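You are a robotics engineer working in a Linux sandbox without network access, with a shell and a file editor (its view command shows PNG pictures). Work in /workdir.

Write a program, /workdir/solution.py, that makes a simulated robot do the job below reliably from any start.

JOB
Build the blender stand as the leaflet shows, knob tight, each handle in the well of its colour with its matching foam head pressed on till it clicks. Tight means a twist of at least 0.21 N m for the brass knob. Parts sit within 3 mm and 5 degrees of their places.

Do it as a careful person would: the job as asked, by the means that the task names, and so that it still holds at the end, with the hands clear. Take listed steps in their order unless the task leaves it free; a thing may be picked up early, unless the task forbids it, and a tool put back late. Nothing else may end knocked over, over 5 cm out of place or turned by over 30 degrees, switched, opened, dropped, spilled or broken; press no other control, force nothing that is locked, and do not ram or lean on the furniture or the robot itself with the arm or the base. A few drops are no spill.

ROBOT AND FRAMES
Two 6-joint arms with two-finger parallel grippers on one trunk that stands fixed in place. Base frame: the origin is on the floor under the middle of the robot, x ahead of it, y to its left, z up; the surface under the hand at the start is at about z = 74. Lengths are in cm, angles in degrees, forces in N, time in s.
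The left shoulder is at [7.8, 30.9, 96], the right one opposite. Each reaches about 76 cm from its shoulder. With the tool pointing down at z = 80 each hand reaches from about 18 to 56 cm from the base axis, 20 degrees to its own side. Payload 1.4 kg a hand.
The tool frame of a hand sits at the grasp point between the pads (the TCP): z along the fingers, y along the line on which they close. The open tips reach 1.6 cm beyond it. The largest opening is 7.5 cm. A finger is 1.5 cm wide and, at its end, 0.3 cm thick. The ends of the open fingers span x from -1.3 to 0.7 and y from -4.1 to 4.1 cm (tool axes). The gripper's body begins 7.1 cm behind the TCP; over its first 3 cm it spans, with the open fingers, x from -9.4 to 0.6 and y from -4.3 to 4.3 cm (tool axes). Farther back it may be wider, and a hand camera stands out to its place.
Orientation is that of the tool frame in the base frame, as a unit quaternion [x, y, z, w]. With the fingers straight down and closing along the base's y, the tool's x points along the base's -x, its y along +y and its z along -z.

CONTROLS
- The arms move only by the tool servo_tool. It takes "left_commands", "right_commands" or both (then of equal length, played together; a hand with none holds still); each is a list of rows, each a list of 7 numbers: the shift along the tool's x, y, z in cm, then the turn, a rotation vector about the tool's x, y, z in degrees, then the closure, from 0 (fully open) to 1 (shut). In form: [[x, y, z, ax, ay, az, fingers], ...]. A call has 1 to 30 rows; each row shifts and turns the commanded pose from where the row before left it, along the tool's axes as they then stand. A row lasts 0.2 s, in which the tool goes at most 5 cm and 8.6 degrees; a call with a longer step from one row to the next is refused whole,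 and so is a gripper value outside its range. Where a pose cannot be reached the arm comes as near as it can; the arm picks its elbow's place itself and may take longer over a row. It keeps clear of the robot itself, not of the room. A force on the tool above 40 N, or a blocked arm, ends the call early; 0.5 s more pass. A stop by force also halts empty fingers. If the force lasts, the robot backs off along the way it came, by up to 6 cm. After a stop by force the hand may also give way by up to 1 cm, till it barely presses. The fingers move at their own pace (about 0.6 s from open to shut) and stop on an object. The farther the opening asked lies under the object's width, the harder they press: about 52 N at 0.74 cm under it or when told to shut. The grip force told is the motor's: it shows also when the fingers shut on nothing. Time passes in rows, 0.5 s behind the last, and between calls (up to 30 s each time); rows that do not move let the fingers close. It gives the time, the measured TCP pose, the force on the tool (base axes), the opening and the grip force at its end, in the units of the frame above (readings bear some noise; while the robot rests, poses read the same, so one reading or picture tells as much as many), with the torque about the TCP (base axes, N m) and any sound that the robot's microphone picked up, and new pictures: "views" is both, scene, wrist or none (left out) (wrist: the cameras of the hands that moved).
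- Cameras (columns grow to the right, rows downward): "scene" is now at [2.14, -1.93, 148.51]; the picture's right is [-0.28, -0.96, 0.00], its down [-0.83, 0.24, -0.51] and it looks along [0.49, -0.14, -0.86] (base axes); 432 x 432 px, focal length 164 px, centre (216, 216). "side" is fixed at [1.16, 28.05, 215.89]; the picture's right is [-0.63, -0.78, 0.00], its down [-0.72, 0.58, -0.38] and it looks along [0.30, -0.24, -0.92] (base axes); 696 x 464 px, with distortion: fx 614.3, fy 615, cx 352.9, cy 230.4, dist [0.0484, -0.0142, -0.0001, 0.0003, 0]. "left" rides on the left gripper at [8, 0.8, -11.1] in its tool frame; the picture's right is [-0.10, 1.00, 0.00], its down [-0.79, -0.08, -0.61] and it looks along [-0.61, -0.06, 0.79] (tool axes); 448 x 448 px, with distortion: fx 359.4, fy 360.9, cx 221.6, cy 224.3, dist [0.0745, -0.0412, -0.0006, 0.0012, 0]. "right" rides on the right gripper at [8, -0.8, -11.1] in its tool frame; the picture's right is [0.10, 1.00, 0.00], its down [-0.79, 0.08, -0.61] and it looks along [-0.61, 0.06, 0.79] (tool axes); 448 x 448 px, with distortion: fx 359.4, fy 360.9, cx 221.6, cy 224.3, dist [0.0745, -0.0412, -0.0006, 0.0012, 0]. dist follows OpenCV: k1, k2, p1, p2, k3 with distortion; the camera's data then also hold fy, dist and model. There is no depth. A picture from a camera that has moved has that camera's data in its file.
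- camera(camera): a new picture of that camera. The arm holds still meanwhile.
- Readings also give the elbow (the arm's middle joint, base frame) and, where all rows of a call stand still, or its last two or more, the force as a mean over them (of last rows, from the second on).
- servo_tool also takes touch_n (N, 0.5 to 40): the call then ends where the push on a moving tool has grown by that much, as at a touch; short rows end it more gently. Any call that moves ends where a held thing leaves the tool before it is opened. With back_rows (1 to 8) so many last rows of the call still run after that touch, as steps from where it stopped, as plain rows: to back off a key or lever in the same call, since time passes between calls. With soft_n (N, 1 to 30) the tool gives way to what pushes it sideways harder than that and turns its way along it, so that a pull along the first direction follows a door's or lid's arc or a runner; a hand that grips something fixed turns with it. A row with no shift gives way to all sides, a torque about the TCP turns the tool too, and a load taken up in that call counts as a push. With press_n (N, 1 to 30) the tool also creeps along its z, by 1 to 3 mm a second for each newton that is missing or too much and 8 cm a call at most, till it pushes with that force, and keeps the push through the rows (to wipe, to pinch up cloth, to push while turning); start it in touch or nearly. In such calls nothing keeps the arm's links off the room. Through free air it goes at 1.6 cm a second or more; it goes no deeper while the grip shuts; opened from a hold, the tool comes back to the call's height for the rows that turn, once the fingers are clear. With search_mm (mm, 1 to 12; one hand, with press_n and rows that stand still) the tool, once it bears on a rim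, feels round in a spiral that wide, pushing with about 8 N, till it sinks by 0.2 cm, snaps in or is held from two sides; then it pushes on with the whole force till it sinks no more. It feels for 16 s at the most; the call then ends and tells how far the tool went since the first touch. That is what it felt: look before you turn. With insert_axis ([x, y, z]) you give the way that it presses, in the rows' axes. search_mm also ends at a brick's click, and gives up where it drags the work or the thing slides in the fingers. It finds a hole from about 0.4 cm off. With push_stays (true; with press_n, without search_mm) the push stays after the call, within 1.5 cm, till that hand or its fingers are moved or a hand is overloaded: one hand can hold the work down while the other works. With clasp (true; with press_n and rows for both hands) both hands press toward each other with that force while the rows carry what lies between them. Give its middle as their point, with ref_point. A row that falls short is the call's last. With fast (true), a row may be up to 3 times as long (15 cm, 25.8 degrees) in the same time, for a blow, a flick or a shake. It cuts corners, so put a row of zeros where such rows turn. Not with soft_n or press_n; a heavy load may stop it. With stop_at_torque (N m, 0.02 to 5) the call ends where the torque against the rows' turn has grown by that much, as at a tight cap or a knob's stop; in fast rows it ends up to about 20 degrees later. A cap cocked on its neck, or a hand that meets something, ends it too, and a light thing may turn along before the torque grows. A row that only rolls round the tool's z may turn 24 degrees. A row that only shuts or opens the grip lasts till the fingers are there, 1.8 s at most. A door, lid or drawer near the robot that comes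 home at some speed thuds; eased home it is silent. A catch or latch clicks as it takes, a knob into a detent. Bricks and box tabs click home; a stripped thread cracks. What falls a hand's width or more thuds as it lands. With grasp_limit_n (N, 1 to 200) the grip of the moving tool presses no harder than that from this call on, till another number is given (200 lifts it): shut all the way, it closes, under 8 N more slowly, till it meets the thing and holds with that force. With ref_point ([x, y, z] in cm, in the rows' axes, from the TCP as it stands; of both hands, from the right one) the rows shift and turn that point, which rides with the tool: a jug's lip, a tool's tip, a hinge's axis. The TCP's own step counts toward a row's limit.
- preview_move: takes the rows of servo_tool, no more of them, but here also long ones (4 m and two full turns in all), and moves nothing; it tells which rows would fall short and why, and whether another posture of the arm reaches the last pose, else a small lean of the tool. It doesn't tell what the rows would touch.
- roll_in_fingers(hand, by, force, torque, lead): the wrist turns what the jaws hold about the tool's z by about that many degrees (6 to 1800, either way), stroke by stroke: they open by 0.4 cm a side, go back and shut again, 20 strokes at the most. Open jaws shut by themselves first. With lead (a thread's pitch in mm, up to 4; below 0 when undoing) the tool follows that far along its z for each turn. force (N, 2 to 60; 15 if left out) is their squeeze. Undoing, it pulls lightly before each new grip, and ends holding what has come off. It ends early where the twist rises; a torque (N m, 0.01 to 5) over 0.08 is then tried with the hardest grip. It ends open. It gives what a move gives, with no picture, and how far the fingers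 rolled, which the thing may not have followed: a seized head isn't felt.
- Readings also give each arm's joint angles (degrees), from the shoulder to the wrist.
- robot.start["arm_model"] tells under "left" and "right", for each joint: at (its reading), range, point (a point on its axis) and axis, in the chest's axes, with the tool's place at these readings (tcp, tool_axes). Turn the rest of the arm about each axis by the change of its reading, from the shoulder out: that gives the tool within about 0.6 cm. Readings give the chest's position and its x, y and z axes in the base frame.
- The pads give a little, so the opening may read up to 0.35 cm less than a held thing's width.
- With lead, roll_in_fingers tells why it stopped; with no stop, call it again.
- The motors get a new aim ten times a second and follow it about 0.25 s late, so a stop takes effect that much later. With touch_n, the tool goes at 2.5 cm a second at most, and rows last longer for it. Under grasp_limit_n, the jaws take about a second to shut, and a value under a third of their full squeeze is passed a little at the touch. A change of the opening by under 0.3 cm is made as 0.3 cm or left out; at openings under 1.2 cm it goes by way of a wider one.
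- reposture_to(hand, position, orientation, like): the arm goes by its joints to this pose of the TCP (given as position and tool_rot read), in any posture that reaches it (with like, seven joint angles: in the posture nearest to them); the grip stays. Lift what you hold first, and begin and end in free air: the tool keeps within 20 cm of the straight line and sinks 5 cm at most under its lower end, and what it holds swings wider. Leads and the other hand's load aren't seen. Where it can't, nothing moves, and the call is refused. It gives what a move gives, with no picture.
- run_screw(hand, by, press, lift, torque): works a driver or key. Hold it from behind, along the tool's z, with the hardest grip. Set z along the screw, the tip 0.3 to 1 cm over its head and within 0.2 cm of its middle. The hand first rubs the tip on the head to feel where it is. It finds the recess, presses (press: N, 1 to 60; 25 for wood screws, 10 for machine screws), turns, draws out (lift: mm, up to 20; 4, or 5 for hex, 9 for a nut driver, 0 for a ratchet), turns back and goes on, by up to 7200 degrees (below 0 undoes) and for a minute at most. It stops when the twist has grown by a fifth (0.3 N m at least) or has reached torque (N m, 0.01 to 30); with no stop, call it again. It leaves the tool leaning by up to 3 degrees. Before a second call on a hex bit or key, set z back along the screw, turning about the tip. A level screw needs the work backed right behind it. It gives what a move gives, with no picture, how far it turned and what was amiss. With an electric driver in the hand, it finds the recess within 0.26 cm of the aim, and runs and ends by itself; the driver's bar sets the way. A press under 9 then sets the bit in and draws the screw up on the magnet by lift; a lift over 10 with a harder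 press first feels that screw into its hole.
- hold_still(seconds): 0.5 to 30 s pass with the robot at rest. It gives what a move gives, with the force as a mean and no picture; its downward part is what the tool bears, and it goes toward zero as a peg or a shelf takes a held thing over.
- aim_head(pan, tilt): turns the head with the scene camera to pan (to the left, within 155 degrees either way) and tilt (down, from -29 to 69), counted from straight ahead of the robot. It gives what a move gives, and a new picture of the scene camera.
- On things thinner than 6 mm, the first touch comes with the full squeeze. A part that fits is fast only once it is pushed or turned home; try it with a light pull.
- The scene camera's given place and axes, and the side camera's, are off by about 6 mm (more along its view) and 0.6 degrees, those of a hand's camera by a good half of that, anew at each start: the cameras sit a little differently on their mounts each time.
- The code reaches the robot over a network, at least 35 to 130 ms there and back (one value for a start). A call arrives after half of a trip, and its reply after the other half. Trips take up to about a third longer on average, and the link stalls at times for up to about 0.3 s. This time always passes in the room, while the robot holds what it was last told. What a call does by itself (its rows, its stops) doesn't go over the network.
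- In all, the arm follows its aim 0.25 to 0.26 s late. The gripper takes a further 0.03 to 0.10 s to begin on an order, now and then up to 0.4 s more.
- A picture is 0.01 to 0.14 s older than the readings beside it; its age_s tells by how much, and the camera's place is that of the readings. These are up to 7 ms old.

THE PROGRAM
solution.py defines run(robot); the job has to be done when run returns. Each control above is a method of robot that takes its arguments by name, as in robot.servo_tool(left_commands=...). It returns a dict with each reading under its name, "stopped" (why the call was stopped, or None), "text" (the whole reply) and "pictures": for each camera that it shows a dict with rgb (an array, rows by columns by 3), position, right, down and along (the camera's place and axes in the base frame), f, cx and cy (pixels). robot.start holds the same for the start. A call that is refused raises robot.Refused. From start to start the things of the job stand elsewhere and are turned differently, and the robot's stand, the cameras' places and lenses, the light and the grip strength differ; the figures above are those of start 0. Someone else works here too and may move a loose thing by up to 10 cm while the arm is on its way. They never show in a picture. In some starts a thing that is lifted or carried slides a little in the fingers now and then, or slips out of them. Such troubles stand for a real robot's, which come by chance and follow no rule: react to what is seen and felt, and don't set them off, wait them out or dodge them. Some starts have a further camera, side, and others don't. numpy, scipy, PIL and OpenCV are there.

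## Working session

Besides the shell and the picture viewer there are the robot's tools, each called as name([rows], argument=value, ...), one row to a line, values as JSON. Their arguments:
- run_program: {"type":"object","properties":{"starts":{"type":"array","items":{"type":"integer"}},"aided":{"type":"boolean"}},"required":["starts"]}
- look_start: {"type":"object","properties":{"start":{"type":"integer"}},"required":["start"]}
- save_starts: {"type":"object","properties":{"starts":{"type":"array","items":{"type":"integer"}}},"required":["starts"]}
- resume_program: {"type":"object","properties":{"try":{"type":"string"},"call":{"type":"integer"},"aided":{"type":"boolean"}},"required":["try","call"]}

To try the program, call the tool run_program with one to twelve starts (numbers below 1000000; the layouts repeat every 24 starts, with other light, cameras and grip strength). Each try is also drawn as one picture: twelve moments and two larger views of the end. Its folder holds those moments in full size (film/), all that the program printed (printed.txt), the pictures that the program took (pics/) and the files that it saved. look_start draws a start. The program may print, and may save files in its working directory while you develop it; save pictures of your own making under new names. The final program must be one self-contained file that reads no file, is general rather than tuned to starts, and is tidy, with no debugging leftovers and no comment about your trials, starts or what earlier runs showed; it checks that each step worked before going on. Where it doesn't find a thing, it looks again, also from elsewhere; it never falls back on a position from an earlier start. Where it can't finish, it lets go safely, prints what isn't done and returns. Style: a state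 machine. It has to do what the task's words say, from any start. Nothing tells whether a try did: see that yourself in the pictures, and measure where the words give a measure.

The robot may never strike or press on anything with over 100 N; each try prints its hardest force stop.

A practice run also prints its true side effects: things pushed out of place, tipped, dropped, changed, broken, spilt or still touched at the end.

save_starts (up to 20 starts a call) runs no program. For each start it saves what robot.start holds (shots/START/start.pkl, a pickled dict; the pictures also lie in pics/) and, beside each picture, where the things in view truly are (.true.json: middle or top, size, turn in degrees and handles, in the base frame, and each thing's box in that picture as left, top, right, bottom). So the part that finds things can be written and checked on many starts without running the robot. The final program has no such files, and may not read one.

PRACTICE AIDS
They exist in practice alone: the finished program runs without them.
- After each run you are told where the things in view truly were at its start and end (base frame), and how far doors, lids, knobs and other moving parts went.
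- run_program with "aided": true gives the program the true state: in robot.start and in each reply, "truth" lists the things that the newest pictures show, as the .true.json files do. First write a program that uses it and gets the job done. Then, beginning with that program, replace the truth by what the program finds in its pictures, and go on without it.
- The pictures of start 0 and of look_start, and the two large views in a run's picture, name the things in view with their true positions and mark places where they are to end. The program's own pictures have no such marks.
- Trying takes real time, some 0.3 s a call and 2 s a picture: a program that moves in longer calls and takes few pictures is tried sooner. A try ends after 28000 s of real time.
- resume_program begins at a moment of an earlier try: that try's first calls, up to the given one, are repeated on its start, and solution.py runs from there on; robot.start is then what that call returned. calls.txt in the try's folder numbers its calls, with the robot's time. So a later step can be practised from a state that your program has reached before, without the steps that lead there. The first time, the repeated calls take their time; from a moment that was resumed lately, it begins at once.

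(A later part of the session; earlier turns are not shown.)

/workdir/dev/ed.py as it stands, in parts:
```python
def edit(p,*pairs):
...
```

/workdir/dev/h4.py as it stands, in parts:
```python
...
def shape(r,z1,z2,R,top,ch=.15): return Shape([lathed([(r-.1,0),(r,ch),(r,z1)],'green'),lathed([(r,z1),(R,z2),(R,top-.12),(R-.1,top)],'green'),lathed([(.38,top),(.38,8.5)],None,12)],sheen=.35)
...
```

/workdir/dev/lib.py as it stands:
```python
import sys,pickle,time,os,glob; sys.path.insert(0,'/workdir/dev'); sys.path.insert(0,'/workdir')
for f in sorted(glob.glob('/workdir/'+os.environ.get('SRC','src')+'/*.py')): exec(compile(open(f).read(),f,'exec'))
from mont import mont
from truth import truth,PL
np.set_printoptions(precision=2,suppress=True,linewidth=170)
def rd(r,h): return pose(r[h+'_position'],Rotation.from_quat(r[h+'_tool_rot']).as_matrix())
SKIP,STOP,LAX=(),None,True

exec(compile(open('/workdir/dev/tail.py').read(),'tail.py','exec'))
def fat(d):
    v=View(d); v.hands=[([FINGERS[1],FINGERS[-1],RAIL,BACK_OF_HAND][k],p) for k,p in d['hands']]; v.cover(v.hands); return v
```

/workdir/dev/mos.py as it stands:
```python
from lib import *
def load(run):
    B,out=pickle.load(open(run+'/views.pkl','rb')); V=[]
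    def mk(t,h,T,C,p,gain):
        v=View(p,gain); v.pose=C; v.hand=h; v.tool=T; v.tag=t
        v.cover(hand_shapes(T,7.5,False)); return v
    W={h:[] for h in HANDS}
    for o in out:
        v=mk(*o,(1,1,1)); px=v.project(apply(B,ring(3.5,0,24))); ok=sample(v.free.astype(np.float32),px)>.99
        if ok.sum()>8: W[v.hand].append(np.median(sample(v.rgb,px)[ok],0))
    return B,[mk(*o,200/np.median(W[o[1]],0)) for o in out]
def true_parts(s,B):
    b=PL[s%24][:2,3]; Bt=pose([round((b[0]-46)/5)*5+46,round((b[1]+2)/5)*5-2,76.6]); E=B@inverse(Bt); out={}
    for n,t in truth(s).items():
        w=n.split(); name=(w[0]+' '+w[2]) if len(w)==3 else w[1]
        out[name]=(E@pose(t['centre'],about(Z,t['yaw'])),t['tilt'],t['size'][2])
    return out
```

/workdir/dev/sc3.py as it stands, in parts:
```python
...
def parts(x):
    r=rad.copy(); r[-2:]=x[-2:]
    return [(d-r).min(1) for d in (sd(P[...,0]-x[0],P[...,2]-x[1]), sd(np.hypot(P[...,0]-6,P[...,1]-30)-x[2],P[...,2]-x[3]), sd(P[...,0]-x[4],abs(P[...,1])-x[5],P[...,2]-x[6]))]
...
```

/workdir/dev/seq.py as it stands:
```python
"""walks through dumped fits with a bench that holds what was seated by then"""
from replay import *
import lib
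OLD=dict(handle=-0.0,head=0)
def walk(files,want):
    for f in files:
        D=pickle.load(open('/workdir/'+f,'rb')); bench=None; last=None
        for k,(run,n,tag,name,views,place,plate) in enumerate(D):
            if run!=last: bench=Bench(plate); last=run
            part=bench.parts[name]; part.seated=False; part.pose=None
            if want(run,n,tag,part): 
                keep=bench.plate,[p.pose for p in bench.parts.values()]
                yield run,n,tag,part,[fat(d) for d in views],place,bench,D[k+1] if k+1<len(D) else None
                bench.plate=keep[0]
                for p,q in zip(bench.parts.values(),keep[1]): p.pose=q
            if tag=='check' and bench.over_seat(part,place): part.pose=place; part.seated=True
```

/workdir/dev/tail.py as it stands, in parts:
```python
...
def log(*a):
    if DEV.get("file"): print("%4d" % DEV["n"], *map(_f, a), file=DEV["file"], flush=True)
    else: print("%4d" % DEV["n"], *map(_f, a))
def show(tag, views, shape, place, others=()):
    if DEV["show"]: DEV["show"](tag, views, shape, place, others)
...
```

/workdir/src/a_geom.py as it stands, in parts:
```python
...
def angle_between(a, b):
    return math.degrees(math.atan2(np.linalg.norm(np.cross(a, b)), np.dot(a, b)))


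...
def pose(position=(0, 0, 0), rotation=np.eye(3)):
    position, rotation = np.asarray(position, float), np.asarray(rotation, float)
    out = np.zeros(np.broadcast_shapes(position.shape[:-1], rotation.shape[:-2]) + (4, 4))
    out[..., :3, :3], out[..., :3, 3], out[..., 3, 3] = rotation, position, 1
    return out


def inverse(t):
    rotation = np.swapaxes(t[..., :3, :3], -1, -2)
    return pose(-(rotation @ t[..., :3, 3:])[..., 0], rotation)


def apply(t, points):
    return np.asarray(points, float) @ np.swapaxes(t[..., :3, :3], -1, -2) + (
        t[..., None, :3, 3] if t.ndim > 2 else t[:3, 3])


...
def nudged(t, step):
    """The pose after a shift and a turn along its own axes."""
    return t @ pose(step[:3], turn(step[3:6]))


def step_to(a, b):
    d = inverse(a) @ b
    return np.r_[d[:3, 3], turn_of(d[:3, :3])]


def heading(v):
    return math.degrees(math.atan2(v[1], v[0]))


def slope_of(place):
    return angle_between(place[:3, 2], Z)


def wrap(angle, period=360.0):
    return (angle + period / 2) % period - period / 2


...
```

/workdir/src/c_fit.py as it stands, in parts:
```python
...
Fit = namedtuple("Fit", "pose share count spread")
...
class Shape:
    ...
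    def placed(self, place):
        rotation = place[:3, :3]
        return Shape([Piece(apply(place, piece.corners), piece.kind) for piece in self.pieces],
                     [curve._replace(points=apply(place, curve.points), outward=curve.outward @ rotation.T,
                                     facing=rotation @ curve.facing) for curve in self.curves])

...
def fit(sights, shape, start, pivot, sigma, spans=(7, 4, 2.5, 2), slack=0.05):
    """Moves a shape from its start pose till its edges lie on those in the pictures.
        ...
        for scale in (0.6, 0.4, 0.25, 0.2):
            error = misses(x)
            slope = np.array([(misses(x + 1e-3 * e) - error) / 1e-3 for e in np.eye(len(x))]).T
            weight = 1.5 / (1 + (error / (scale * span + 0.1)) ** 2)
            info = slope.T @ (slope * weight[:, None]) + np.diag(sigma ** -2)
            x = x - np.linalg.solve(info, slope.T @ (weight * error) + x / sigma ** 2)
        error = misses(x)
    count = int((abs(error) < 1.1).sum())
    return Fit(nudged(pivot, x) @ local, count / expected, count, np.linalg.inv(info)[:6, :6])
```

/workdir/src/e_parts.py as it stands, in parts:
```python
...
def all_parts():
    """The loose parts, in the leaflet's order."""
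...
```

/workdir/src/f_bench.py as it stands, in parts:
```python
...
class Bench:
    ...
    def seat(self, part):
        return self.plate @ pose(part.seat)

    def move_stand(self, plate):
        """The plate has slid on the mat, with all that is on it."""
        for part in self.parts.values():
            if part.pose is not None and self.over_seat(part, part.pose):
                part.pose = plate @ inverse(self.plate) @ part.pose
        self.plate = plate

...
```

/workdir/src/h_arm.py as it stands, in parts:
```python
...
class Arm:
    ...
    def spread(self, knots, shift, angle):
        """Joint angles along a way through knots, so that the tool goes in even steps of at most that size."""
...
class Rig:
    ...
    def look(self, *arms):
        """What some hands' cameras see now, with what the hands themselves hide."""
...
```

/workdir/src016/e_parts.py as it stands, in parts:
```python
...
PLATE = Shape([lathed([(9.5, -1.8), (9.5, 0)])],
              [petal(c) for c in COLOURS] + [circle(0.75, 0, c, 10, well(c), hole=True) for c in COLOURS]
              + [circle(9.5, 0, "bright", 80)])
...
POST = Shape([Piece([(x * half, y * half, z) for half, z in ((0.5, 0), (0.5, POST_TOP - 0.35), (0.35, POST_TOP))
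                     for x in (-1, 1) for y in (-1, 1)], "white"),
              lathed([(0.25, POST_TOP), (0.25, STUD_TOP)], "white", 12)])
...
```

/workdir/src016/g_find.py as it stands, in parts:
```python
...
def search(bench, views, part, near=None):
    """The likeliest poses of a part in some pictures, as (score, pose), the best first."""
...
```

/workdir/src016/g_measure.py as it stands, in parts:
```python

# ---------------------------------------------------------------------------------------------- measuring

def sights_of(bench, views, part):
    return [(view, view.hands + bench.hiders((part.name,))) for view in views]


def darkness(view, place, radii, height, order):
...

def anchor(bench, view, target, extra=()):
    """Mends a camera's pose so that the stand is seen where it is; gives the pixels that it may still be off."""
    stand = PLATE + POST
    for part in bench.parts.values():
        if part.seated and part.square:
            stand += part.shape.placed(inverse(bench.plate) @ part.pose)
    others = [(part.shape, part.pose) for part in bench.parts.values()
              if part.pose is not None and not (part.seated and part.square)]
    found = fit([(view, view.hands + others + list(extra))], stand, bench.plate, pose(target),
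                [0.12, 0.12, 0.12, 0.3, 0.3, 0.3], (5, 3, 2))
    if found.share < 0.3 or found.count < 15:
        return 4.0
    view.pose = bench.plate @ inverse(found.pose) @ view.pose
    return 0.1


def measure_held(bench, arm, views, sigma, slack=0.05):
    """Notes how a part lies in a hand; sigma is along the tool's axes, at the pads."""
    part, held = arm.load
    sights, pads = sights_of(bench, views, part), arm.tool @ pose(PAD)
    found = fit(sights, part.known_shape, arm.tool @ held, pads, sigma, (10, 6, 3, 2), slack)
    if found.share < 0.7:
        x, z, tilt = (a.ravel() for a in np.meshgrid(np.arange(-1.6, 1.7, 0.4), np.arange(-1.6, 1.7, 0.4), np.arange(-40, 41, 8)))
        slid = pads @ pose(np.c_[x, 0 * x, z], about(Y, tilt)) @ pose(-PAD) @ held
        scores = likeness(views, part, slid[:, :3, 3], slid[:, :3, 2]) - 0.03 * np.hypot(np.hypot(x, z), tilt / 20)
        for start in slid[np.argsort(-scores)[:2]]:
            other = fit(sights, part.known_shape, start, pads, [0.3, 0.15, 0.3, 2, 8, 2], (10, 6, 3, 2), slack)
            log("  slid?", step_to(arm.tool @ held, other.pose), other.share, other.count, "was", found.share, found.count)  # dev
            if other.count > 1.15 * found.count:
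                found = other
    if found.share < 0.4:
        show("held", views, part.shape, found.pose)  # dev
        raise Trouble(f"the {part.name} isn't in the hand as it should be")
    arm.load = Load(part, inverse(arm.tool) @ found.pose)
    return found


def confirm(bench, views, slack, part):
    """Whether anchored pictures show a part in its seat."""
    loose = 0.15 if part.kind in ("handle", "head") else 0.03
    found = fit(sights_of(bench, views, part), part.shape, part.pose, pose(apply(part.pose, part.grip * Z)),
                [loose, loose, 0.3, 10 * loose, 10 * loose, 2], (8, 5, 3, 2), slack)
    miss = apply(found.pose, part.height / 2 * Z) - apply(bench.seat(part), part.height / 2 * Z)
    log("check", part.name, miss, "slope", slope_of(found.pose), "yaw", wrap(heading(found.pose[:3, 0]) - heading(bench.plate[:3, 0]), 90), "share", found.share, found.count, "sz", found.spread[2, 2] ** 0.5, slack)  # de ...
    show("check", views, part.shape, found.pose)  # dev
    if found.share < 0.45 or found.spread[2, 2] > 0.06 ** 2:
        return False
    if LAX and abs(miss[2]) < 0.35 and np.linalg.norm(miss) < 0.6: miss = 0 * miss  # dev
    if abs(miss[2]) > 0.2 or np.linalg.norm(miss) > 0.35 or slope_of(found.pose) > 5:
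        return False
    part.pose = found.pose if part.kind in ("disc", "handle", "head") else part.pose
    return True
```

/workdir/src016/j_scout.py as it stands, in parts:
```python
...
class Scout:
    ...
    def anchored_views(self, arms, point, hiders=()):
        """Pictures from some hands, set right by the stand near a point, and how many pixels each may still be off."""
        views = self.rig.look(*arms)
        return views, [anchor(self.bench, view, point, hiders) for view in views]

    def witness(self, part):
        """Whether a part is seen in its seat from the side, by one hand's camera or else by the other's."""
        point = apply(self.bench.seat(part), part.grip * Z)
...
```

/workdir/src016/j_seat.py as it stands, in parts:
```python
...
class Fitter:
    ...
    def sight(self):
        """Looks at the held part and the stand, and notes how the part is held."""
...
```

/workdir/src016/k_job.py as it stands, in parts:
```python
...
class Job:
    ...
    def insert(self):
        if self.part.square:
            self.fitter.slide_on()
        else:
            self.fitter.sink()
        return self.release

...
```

```bash
cd /workdir/dev; cat > t23.py <<'E'
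from replay import *
P=all_parts(); R={}
D=pickle.load(open('/workdir/'+sys.argv[1],'rb')); prev=None
for k,(run,n,tag,name,views,place,plate) in enumerate(D):
    if tag=='inspect': prev=place
    if tag=='hover' and prev is not None:
        part=P[name]; v=fat(views[0]); start=prev if abs(prev[:3,2]@place[:3,2]-1)<.1 else place
        if np.linalg.norm(start[:3,3]-place[:3,3])>2: start=place
        piv=pose(apply(start,part.height/2*Z)); S=[(v,v.hands)]
        a=fit(S,part.outline,start,piv,[.2,.2,.05,.5,.5,.5],(10,6,3,2))
        b=fit(S,part.outline,start,piv,[.4,.4,.25,2,2,2],(16,10,6,3,2))
        d=lambda f:apply(f.pose,part.grip*Z)-apply(start,part.grip*Z)
        R.setdefault(part.kind,[]).append([a.share,b.share,*abs(d(a)),*abs(d(b)),np.linalg.norm(d(a)-d(b)),angle_between(b.pose[:3,2],start[:3,2])])
        if np.linalg.norm(d(a)-d(b))>.35 or b.share<.7: log(run,n,name,a.share,d(a),b.share,d(b),'slope',slope_of(start),slope_of(b.pose))
for k,v in R.items(): print(k,len(v),np.median(v,0))
E
python t23.py d16a.pkl > /tmp/a & python t23.py d16b.pkl; wait; cat /tmp/a
```

```text
   0 016_start0 162 sleeve 0.48 [0.03 0.00 -0.02] 0.52 [0.21 0.02 -0.20] slope 95.40 95.77
   0 016_start0 1037 yellow head 0.62 [0.08 -0.17 0.01] 0.63 [0.07 -0.17 0.04] slope 24.64 24.56
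   0 016_start0 1257 pink head 0.00 [0.00 0.00 0.00] 0.00 [0.00 0.00 0.00] slope 0.00 0.00
   0 016_start4 462 green handle 0.58 [0.29 0.09 0.04] 0.69 [0.16 -0.08 0.32] slope 0.00 0.53
   0 016_start4 510 purple handle 0.85 [0.04 -0.09 0.02] 0.88 [-0.19 0.10 0.27] slope 0.00 1.26
   0 016_start4 669 orange handle 0.61 [0.22 -0.01 0.11] 0.79 [-0.01 -0.28 0.49] slope 0.01 1.03
   0 016_start4 756 red handle 0.69 [-0.02 0.03 0.11] 0.86 [-0.12 -0.34 0.51] slope 0.01 1.51
   0 016_start4 913 blue head 0.73 [0.17 -0.13 0.06] 0.90 [0.03 0.10 0.39] slope 0.00 2.32
   0 016_start4 1229 orange head 0.00 [0.00 0.00 0.00] 0.00 [0.00 0.00 0.00] slope 4.19 4.19
   0 016_start4 1409 blue head 0.22 [0.21 -0.45 0.02] 0.37 [0.44 -0.59 0.24] slope 12.30 12.88
   0 016_start4 1496 blue head 0.32 [0.39 -0.58 0.15] 0.45 [0.20 -0.20 0.39] slope 76.16 76.53
   0 016_start13 410 green handle 0.63 [0.46 0.11 0.08] 0.70 [0.28 -0.13 0.40] slope 0.00 4.13
   0 016_start13 466 blue handle 0.80 [0.19 0.08 0.07] 0.91 [-0.11 -0.17 0.40] slope 0.00 1.72
   0 016_start13 569 purple handle 0.72 [0.39 0.12 0.08] 0.90 [0.12 -0.32 0.66] slope 0.01 1.66
   0 016_start13 711 pink handle 0.72 [-0.11 -0.00 0.05] 0.70 [-0.20 0.05 0.13] slope 0.52 2.66
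   0 016_start13 1335 green head 0.66 [0.55 0.14 0.02] 0.68 [0.54 0.14 0.07] slope 38.19 36.41
   0 016_start13 1390 blue head 0.35 [-0.46 0.26 -0.04] 0.36 [-0.40 0.21 -0.11] slope 35.29 34.56
spacer 3 [0.99 1.   0.04 0.12 0.07 0.09 0.12 0.08 0.03 0.63]
disc 3 [1.   1.   0.04 0.11 0.08 0.04 0.11 0.09 0.01 0.2 ]
sleeve 5 [0.99 1.   0.02 0.09 0.07 0.1  0.11 0.2  0.15 0.43]
knob 4 [0.84 0.82 0.13 0.11 0.05 0.1  0.1  0.11 0.09 0.8 ]
handle 25 [0.8  0.86 0.1  0.09 0.04 0.12 0.1  0.23 0.23 1.47]
head 42 [0.8  0.87 0.09 0.1  0.02 0.1  0.1  0.09 0.08 1.83]
   0 016_start18 163 sleeve 0.57 [0.06 -0.09 -0.01] 0.24 [0.07 0.37 -0.08] slope 0.03 3.94
   0 016_start18 343 teal handle 0.60 [0.43 -0.15 -0.02] 0.79 [0.65 0.39 0.24] slope 0.62 3.84
   0 016_start18 353 teal handle 0.62 [0.40 -0.10 -0.00] 0.79 [0.61 0.41 0.27] slope 0.56 4.60
   0 016_start18 462 blue handle 0.54 [0.34 0.05 0.06] 0.78 [0.18 -0.17 0.34] slope 7.09 0.87
   0 016_start18 471 blue handle 0.60 [0.38 0.15 0.13] 0.68 [0.16 -0.14 0.49] slope 0.00 0.62
   0 016_start9 158 sleeve 0.67 [-0.18 0.10 -0.02] 0.68 [-0.16 0.10 -0.04] slope 0.03 1.89
   0 016_start9 204 knob 0.44 [0.06 -0.02 -0.01] 0.43 [0.09 -0.02 -0.05] slope 0.00 0.44
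   0 016_start9 1023 teal head 0.62 [0.60 -0.56 0.07] 0.87 [0.38 0.01 0.73] slope 0.00 2.50
   0 016_start9 1108 green head 0.61 [0.45 -0.22 0.07] 0.87 [0.31 0.09 0.47] slope 6.46 2.19
   0 016_start9 1162 purple head 0.65 [0.85 -0.69 0.07] 0.77 [0.59 -0.17 0.69] slope 0.00 2.86
   0 016_start9 1246 purple head 0.38 [-0.19 0.22 -0.06] 0.41 [-0.02 -0.02 -0.32] slope 42.34 43.17
   0 016_start9 1342 pink head 0.44 [1.06 -0.61 0.28] 0.89 [0.65 -0.22 0.64] slope 9.17 6.23
   0 016_start9 1446 red head 0.22 [0.69 -0.63 0.08] 0.86 [0.62 -0.28 0.74] slope 26.50 27.55
   0 016_start9 1457 red head 0.49 [0.78 -0.57 0.04] 0.82 [0.80 -0.07 0.80] slope 29.45 25.47
spacer 3 [0.86 0.77 0.02 0.18 0.14 0.11 0.08 0.2  0.12 0.46]
disc 4 [1.   1.   0.03 0.13 0.13 0.04 0.14 0.15 0.02 0.42]
sleeve 3 [0.67 0.68 0.13 0.09 0.02 0.09 0.1  0.08 0.06 1.89]
knob 4 [0.81 0.83 0.05 0.1  0.01 0.05 0.07 0.07 0.06 0.37]
handle 13 [0.77 0.79 0.18 0.1  0.02 0.16 0.15 0.16 0.21 2.25]
head 15 [0.7  0.83 0.17 0.22 0.06 0.18 0.08 0.24 0.25 2.86]
```

```bash
cd /workdir; python - <<'E'
import re,glob,collections
C=collections.Counter()
for f in sorted(glob.glob('runs/016_start*/log.txt')):
    part=''
    for l in open(f):
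        m=re.search(r'-- \w+ (.*)',l)
        if m: part=m.group(1).split()[-1] if m.group(1).strip() else ''
        if 'sight: change' in l: C[part,l.strip()[-11:]]+=1
for k,v in sorted(C.items()): print(k,v)
E
grep -h "^ *[0-9]* observer" runs/016*/log.txt | awk '{a=$3<0?-$3:$3; b=int(a/20)*20; h[b]++} END{for(k in h) print k,h[k]}' | sort -n | tr '\n' ';'; cat dev/t3.py
```

```text
('disc', '[4.00 0.10]') 12
('handle', '[0.10 0.10]') 76
('handle', '[4.00 0.10]') 10
('head', '[0.10 0.10]') 167
('head', '[4.00 0.10]') 15
('knob', '[0.10 0.10]') 14
('sleeve', '[0.10 0.10]') 12
('spacer', '[0.10 0.10]') 12
20 2;40 37;60 35;80 18;100 7;120 2;140 11;from mos import *
class R: pass
for s in map(int,sys.argv[1:]):
    r=R(); r.start=pickle.load(open('/workdir/shots/%d/start.pkl'%s,'rb')); rig=Rig(r)
    b0=PL[s][:2,3]; B=pose([round((b0[0]-46)/5)*5+46,round((b0[1]+2)/5)*5-2,76.6]); b=Bench(B); b.clutter=[]
    b.mat=np.array([[-21.5,-34],[12.8,34]]); b.leaflet=B@pose([16.5,0,-2.6],about(Y,30))
    f='/workdir/runs/008_start%d/bench.pkl'%s
    if os.path.exists(f): d=pickle.load(open(f,'rb')); b.leaflet=B@inverse(d['plate'])@d['leaflet']; b.clutter=d['clutter']
    for n,(T,tilt,h) in true_parts(s,B).items():
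        if n not in b.parts: continue
        p=b.parts[n]; p.keyed=tilt<25 or not p.square; R_=T[:3,:3]@about(Y,tilt if tilt>35 else 0); p.pose=pose(T[:3,3]-R_[:,2]*p.height/2,R_)
    P=Planner(rig,b); out=[]; t0=time.time()
    si=[p for p in b.parts.values() if P.shut_in(p)]
    for p in si:
        c=P.pick(p,True); c.arm.load=Load(p,inverse(c.grip)); pl,seat=P.put(c.arm,True); c.arm.load=None; out.append('EARLY %s c%.0f t%.0f'%(p.name,c.cost,angle_between((c.pose@c.grip)[:3,2],-Z))); p.pose=pose(pl[:3,3]*[1,1,0]+[0,0,74.8]) if slope_of(pl)<30 else pl; p.keyed=slope_of(pl)<30 or not p.square
    for n,p in b.parts.items():
        if p.pose is not None:
            try:
                c=P.pick(p)
                if c is None: bl=P.blocker(p); out.append('%s BLOCKED by %s'%(n,bl and bl.name)); p.pose=b.seat(p); continue
                c.arm.load=Load(p,inverse(c.grip)); pl,seat=P.put(c.arm); c.arm.load=None
                T=c.pose@c.grip; tilt=angle_between(T[:3,2],-Z)
                if c.cost>5 or not seat: out.append('%s %s c%.0f t%.0f%s'%(n,c.arm.hand[0],c.cost,tilt,'' if seat else ' DOWN%.0f'%angle_between(pl[:3,2],Z)))
            except Trouble as e: out.append(str(e).upper())
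        p.pose=b.seat(p); p.seated=True
    print(s,B[:2,3],'; '.join(out),'%.0fs'%(time.time()-t0),flush=True)
```

```bash
cd /workdir/dev; cat > /tmp/e4.py <<'E'
import sys; sys.path.insert(0,'/workdir/dev')
from ed import edit
edit('c_fit.py',
'''    return Fit(nudged(pivot, x) @ local, count / expected, count, np.linalg.inv(info)[:6, :6])
''','''    return Fit(nudged(pivot, x) @ local, count / expected, count, np.linalg.inv(info)[:6, :6])


def refit(sights, shape, start, pivot, sigma, slack=0.05):
    """The better of a narrow and a wide search."""
    fits = [fit(sights, shape, start, pivot, sigma, spans, slack) for spans in ((6, 3, 2), (15, 9, 5, 3, 2))]
    return max(fits, key=lambda found: found.count)
''')
edit('g_measure.py',
('def anchor(bench','def measure_held'),
'''def stand_in(bench, views, extra):
    """The sights of the stand in some pictures, and its shape: the plate and what sits on the post."""
    stand, others = PLATE + POST, list(extra)
    for part in bench.parts.values():
        if part.seated and part.square:
            stand += part.shape.placed(inverse(bench.plate) @ part.pose)
        elif part.pose is not None:
            others.append((part.shape, part.pose))
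    return [(view, view.hands + others) for view in views], stand


def follow_stand(bench, views, extra):
    """Notes it if some pictures show that the stand has slid or turned."""
    found = refit(*stand_in(bench, views, extra), bench.plate, bench.plate, [0.5, 0.5, 0.01, 0.01, 0.01, 3], 2.5)
    step = step_to(bench.plate, found.pose) * [1, 1, 0, 0, 0, 1]
    if found.share > 0.45 and found.spread[5, 5] < 0.4 ** 2 and (np.hypot(*step[:2]) > 0.3 or abs(step[5]) > 1):
        log("  stand moved", step, found.share, found.count)  # dev
        bench.move_stand(nudged(bench.plate, step))


def anchor(sight, shape, place, target):
    """Mends a camera's pose so that a shape is seen where it is; gives the pixels that it may still be off."""
    found = refit([sight], shape, place, pose(target), [0.2, 0.2, 0.2, 0.4, 0.4, 0.5])
    if found.share < 0.35 or found.count < 15:
        return UNANCHORED
    sight[0].pose = place @ inverse(found.pose) @ sight[0].pose
    return 0.1


''',
'''# ---------------------------------------------------------------------------------------------- measuring

''','''# ---------------------------------------------------------------------------------------------- measuring

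UNANCHORED = 4.0  # pixels that a picture may be off if only the arm's joints tell where it was taken


''',
'''    found = fit(sights, part.known_shape, arm.tool @ held, pads, sigma, (10, 6, 3, 2), slack)
    if found.share < 0.7:''','''    found = refit(sights, part.known_shape, arm.tool @ held, pads, sigma, slack)
    if found.share < 0.68:''',
('''def confirm(''',None),
'''def confirm(bench, views, slack, part):
    """Whether anchored pictures show a part in its seat."""
    loose = 0.15 if part.kind in ("handle", "head") else 0.03
    found = refit(sights_of(bench, views, part), part.shape, part.pose, pose(apply(part.pose, part.grip * Z)),
                  [loose, loose, 0.3, 10 * loose, 10 * loose, 2], slack)
    miss = apply(found.pose, part.height / 2 * Z) - apply(bench.seat(part), part.height / 2 * Z)
    log("check", part.name, miss, "slope", slope_of(found.pose), "yaw", wrap(heading(found.pose[:3, 0]) - heading(bench.plate[:3, 0]), 90), "share", found.share, found.count, "sz", found.spread[2, 2] ** 0.5, slack)  # dev
    show("check", views, part.shape, found.pose)  # dev
    if found.share < 0.45 or found.spread[2, 2] > 0.08 ** 2:
        return False
    if abs(miss[2]) > 0.28 or np.hypot(*miss[:2]) > 0.4 or slope_of(found.pose) > 5:
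        return False
    part.pose = found.pose if part.kind in ("disc", "handle", "head") else part.pose
    return True
''')
edit('j_scout.py',
'''        views = self.rig.look(*arms)
        return views, [anchor(self.bench, view, point, hiders) for view in views]
''','''        views = self.rig.look(*arms)
        follow_stand(self.bench, views, hiders)
        sights, stand = stand_in(self.bench, views, hiders)
        return views, [anchor(sight, stand, self.bench.plate, point) for sight in sights]
''')
E
python /tmp/e4.py; cat > t24.py <<'E'
from seq import *
R={}
for run,n,tag,part,views,place,bench,nx in walk(sys.argv[1:2],lambda r,n,t,p:t=='sight' and p.kind in('handle','head') and n%5==0):
    if bench.parts['knob'].pose is None: bench.parts['knob'].pose=bench.seat(bench.parts['knob'])
    extra=[(part.shape,place)]; t=time.time(); old=bench.plate
    follow_stand(bench,views,extra); sights,stand=stand_in(bench,views,extra); target=bench.seat(part)[:3,3]+part.entry*Z
    F=[refit([s],stand,bench.plate,pose(target),[.2,.2,.2,.4,.4,.5]) for s in sights]
    log(run[-2:],n,part.name,[(f.share,f.count,apply(f.pose@inverse(bench.plate),target)-target) for f in F],time.time()-t)
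E
python t24.py d16a.pkl > /tmp/a & python t24.py d16b.pkl; wait; cat /tmp/a
```

```text
   0 t0 520 green handle [[0.94 34 [0.00 -0.02 -0.01]] [0.95 196 [-0.01 -0.01 0.00]]] 1.17
   0 t0 710 purple handle [[0.94 214 [0.01 -0.00 -0.00]] [0.94 154 [0.05 0.03 -0.01]]] 1.55
   0 t0 755 orange handle [[0.97 85 [0.02 -0.01 -0.03]] [0.85 239 [0.06 0.06 -0.06]]] 1.64
   0 t0 865 red handle [[0.87 61 [0.03 0.00 -0.01]] [0.79 158 [0.02 0.04 -0.02]]] 1.87
   0 t0 870 red handle [[0.96 80 [0.02 -0.02 -0.02]] [0.77 151 [0.03 0.05 -0.02]]] 1.78
   0 t0 1070 yellow head [[0.90 88 [-0.00 0.00 -0.02]] [0.84 49 [0.01 -0.01 0.01]]] 1.81
   0 t0 1130 purple head [[0.91 105 [0.00 -0.01 0.03]] [0.90 54 [0.01 -0.00 0.02]]] 1.82
   0 t0 1155 purple head [[0.96 44 [-0.03 -0.01 0.00]] [0.92 112 [-0.01 -0.00 0.00]]] 1.81
   0 t0 1195 orange head [[0.76 61 [-0.01 0.01 -0.03]] [0.89 127 [-0.02 0.02 -0.01]]] 1.92
   0 t0 1210 orange head [[0.73 54 [0.05 -0.04 -0.01]] [0.88 128 [-0.01 -0.01 -0.00]]] 1.92
   0 t0 1330 red head [[0.90 64 [-0.01 0.00 -0.02]] [0.77 54 [0.01 -0.00 -0.02]]] 1.99
   0 t4 620 pink handle [[0.90 146 [-0.00 -0.01 -0.01]] [0.90 202 [0.00 0.01 0.00]]] 1.58
   0 t4 625 pink handle [[0.89 160 [0.00 -0.01 -0.02]] [0.87 191 [0.01 0.02 -0.01]]] 1.60
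   0 t4 955 blue head [[0.94 65 [-0.05 0.01 0.03]] [0.94 50 [0.05 -0.02 -0.00]]] 1.78
   0 t4 960 blue head [[0.97 74 [-0.04 -0.01 0.01]] [0.91 49 [0.03 -0.02 0.01]]] 1.76
   0 t4 965 blue head [[0.99 70 [-0.06 -0.00 -0.01]] [0.94 51 [0.04 -0.02 0.01]]] 1.83
   0 t4 1020 green head [[0.90 69 [-0.06 -0.00 -0.06]] [0.89 49 [-0.01 0.01 0.01]]] 1.89
   0 13 580 purple handle [[0.89 62 [-0.00 0.01 -0.01]] [0.80 256 [-0.01 -0.02 -0.00]]] 1.51
   0 13 640 orange handle [[0.93 193 [0.00 0.00 -0.01]] [0.93 151 [0.07 -0.12 -0.05]]] 1.58
   0 13 845 teal head [[0.93 70 [-0.01 0.02 -0.02]] [0.88 51 [-0.06 0.02 0.02]]] 1.77
   0 13 890 teal head [[0.91 48 [-0.05 -0.02 0.02]] [0.87 45 [-0.01 -0.01 -0.01]]] 1.75
   0 13 920 green head [[0.92 110 [-0.04 -0.01 -0.00]] [0.94 59 [-0.02 0.09 -0.21]]] 1.86
   0 13 1040 blue head [[0.94 33 [-0.04 -0.04 0.04]] [0.93 104 [-0.04 0.03 -0.00]]] 1.81
   0 13 1055 blue head [[1.00 26 [0.09 0.06 -0.05]] [0.91 88 [-0.02 0.03 -0.00]]] 1.75
   0 13 1085 yellow head [[0.92 98 [-0.03 -0.00 0.02]] [0.65 43 [0.08 -0.07 -0.05]]] 1.85
   0 13 1125 purple head [[0.94 50 [-0.02 -0.02 0.04]] [0.91 131 [-0.05 -0.03 -0.01]]] 1.98
   0 13 1160 orange head [[0.81 98 [-0.00 -0.00 -0.02]] [0.91 42 [0.04 -0.14 -0.07]]] 2.00
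   0 13 1165 orange head [[0.83 99 [-0.01 -0.01 -0.02]] [0.89 42 [0.06 -0.17 -0.09]]] 2.02
   0 13 1235 red head [[0.95 74 [-0.01 0.02 -0.06]] [0.95 37 [0.00 -0.14 -0.06]]] 2.13
   0 13 1410 blue head [[0.86 76 [-0.02 -0.04 -0.00]] [0.97 34 [-0.05 -0.02 0.03]]] 2.30
   0   stand moved [0.21 -0.05 -0.00 -0.00 0.00 -2.73] 0.75 274
   0 18 365 teal handle [[0.77 20 [-0.19 -0.40 -0.54]] [0.91 296 [-0.35 -0.14 -0.14]]] 1.11
   0   stand moved [0.28 -0.06 -0.00 -0.00 0.00 -2.64] 0.72 275
   0 18 370 teal handle [[0.40 25 [-0.31 -0.29 -0.48]] [0.90 285 [-0.46 -0.23 -0.18]]] 1.15
   0   stand moved [-0.09 0.05 0.00 -0.00 -0.00 -1.39] 0.79 284
   0 t9 395 teal handle [[0.75 43 [0.16 0.08 -0.03]] [0.86 256 [0.09 -0.11 0.02]]] 1.17
   0   stand moved [-0.03 0.04 0.00 -0.00 -0.00 -1.49] 0.81 288
   0 t9 435 teal handle [[0.74 35 [0.12 0.05 -0.04]] [0.85 260 [0.03 -0.09 0.02]]] 1.15
   0   stand moved [-0.01 0.09 -0.00 -0.00 -0.00 -2.46] 0.81 223
   0 t9 650 purple handle [[0.87 99 [0.07 -0.08 -0.08]] [0.88 137 [0.03 -0.07 -0.05]]] 1.42
   0   stand moved [0.00 0.10 -0.00 -0.00 -0.00 -2.73] 0.80 217
   0 t9 655 purple handle [[0.88 100 [0.04 -0.09 -0.06]] [0.89 132 [0.02 -0.09 -0.04]]] 1.42
   0   stand moved [-0.08 0.16 -0.00 -0.00 -0.00 -1.38] 0.79 363
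   0 t9 900 pink handle [[0.91 188 [0.04 0.01 -0.04]] [0.87 205 [0.11 -0.14 -0.03]]] 1.68
   0 t9 990 red handle [[0.81 130 [0.01 0.05 -0.01]] [0.81 186 [0.05 0.17 -0.03]]] 1.83
   0 t9 1035 teal head [[0.29 17 [0.17 0.12 -0.37]] [0.98 47 [0.01 0.02 -0.02]]] 1.73
   0   stand moved [-0.05 0.15 -0.00 -0.00 -0.00 -1.15] 0.80 111
   0 t9 1140 green head [[0.82 67 [0.07 -0.09 -0.01]] [0.82 51 [-0.12 0.17 0.10]]] 1.82
   0   stand moved [0.06 0.46 -0.00 0.00 0.00 -2.46] 0.74 113
   0 t9 1180 purple head [[0.79 73 [-0.04 0.11 -0.18]] [0.80 57 [0.03 -0.29 -0.12]]] 1.88
   0   stand moved [-0.15 0.39 -0.00 -0.00 -0.00 -3.40] 0.72 137
   0 t9 1220 purple head [[0.75 84 [-0.09 -0.02 -0.31]] [0.76 59 [0.23 -0.36 -0.10]]] 1.92
   0   stand moved [-0.53 0.05 -0.00 -0.00 0.00 -2.31] 0.60 143
   0 t9 1280 yellow head [[0.72 115 [-0.10 -0.03 -0.44]] [0.83 58 [0.31 0.31 0.23]]] 1.92
   0   stand moved [-0.02 0.06 -0.00 -0.00 0.00 -2.00] 0.84 170
   0 t9 1295 yellow head [[0.89 116 [0.03 -0.03 -0.04]] [0.88 57 [-0.02 -0.03 0.07]]] 1.84
   0   stand moved [-0.10 0.08 0.00 -0.00 0.00 -2.15] 0.88 155
   0 t9 1300 yellow head [[0.82 88 [0.05 -0.06 -0.01]] [0.89 57 [0.04 -0.04 0.08]]] 1.90
   0   stand moved [-0.13 0.33 -0.00 -0.00 -0.00 -2.74] 0.64 188
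   0 t9 1355 pink head [[0.79 132 [0.07 0.20 -0.17]] [0.86 75 [0.19 -0.27 -0.03]]] 1.95
   0   stand moved [0.00 0.31 0.00 -0.00 0.00 -2.25] 0.79 259
   0 t9 1470 red head [[0.86 137 [-0.03 -0.10 0.11]] [0.82 127 [0.06 -0.23 -0.02]]] 2.15
   0   stand moved [-0.27 0.39 0.00 -0.00 -0.00 -4.16] 0.67 73
   0 t9 1535 teal head [[0.66 42 [-0.06 0.20 0.28]] [0.70 33 [0.28 -0.34 -0.06]]] 1.97
   0   stand moved [-0.01 0.06 -0.00 -0.00 -0.00 -3.00] 0.84 101
   0 t9 1590 teal head [[0.77 72 [-0.02 -0.17 -0.33]] [0.90 44 [0.05 0.05 -0.08]]] 1.96
```

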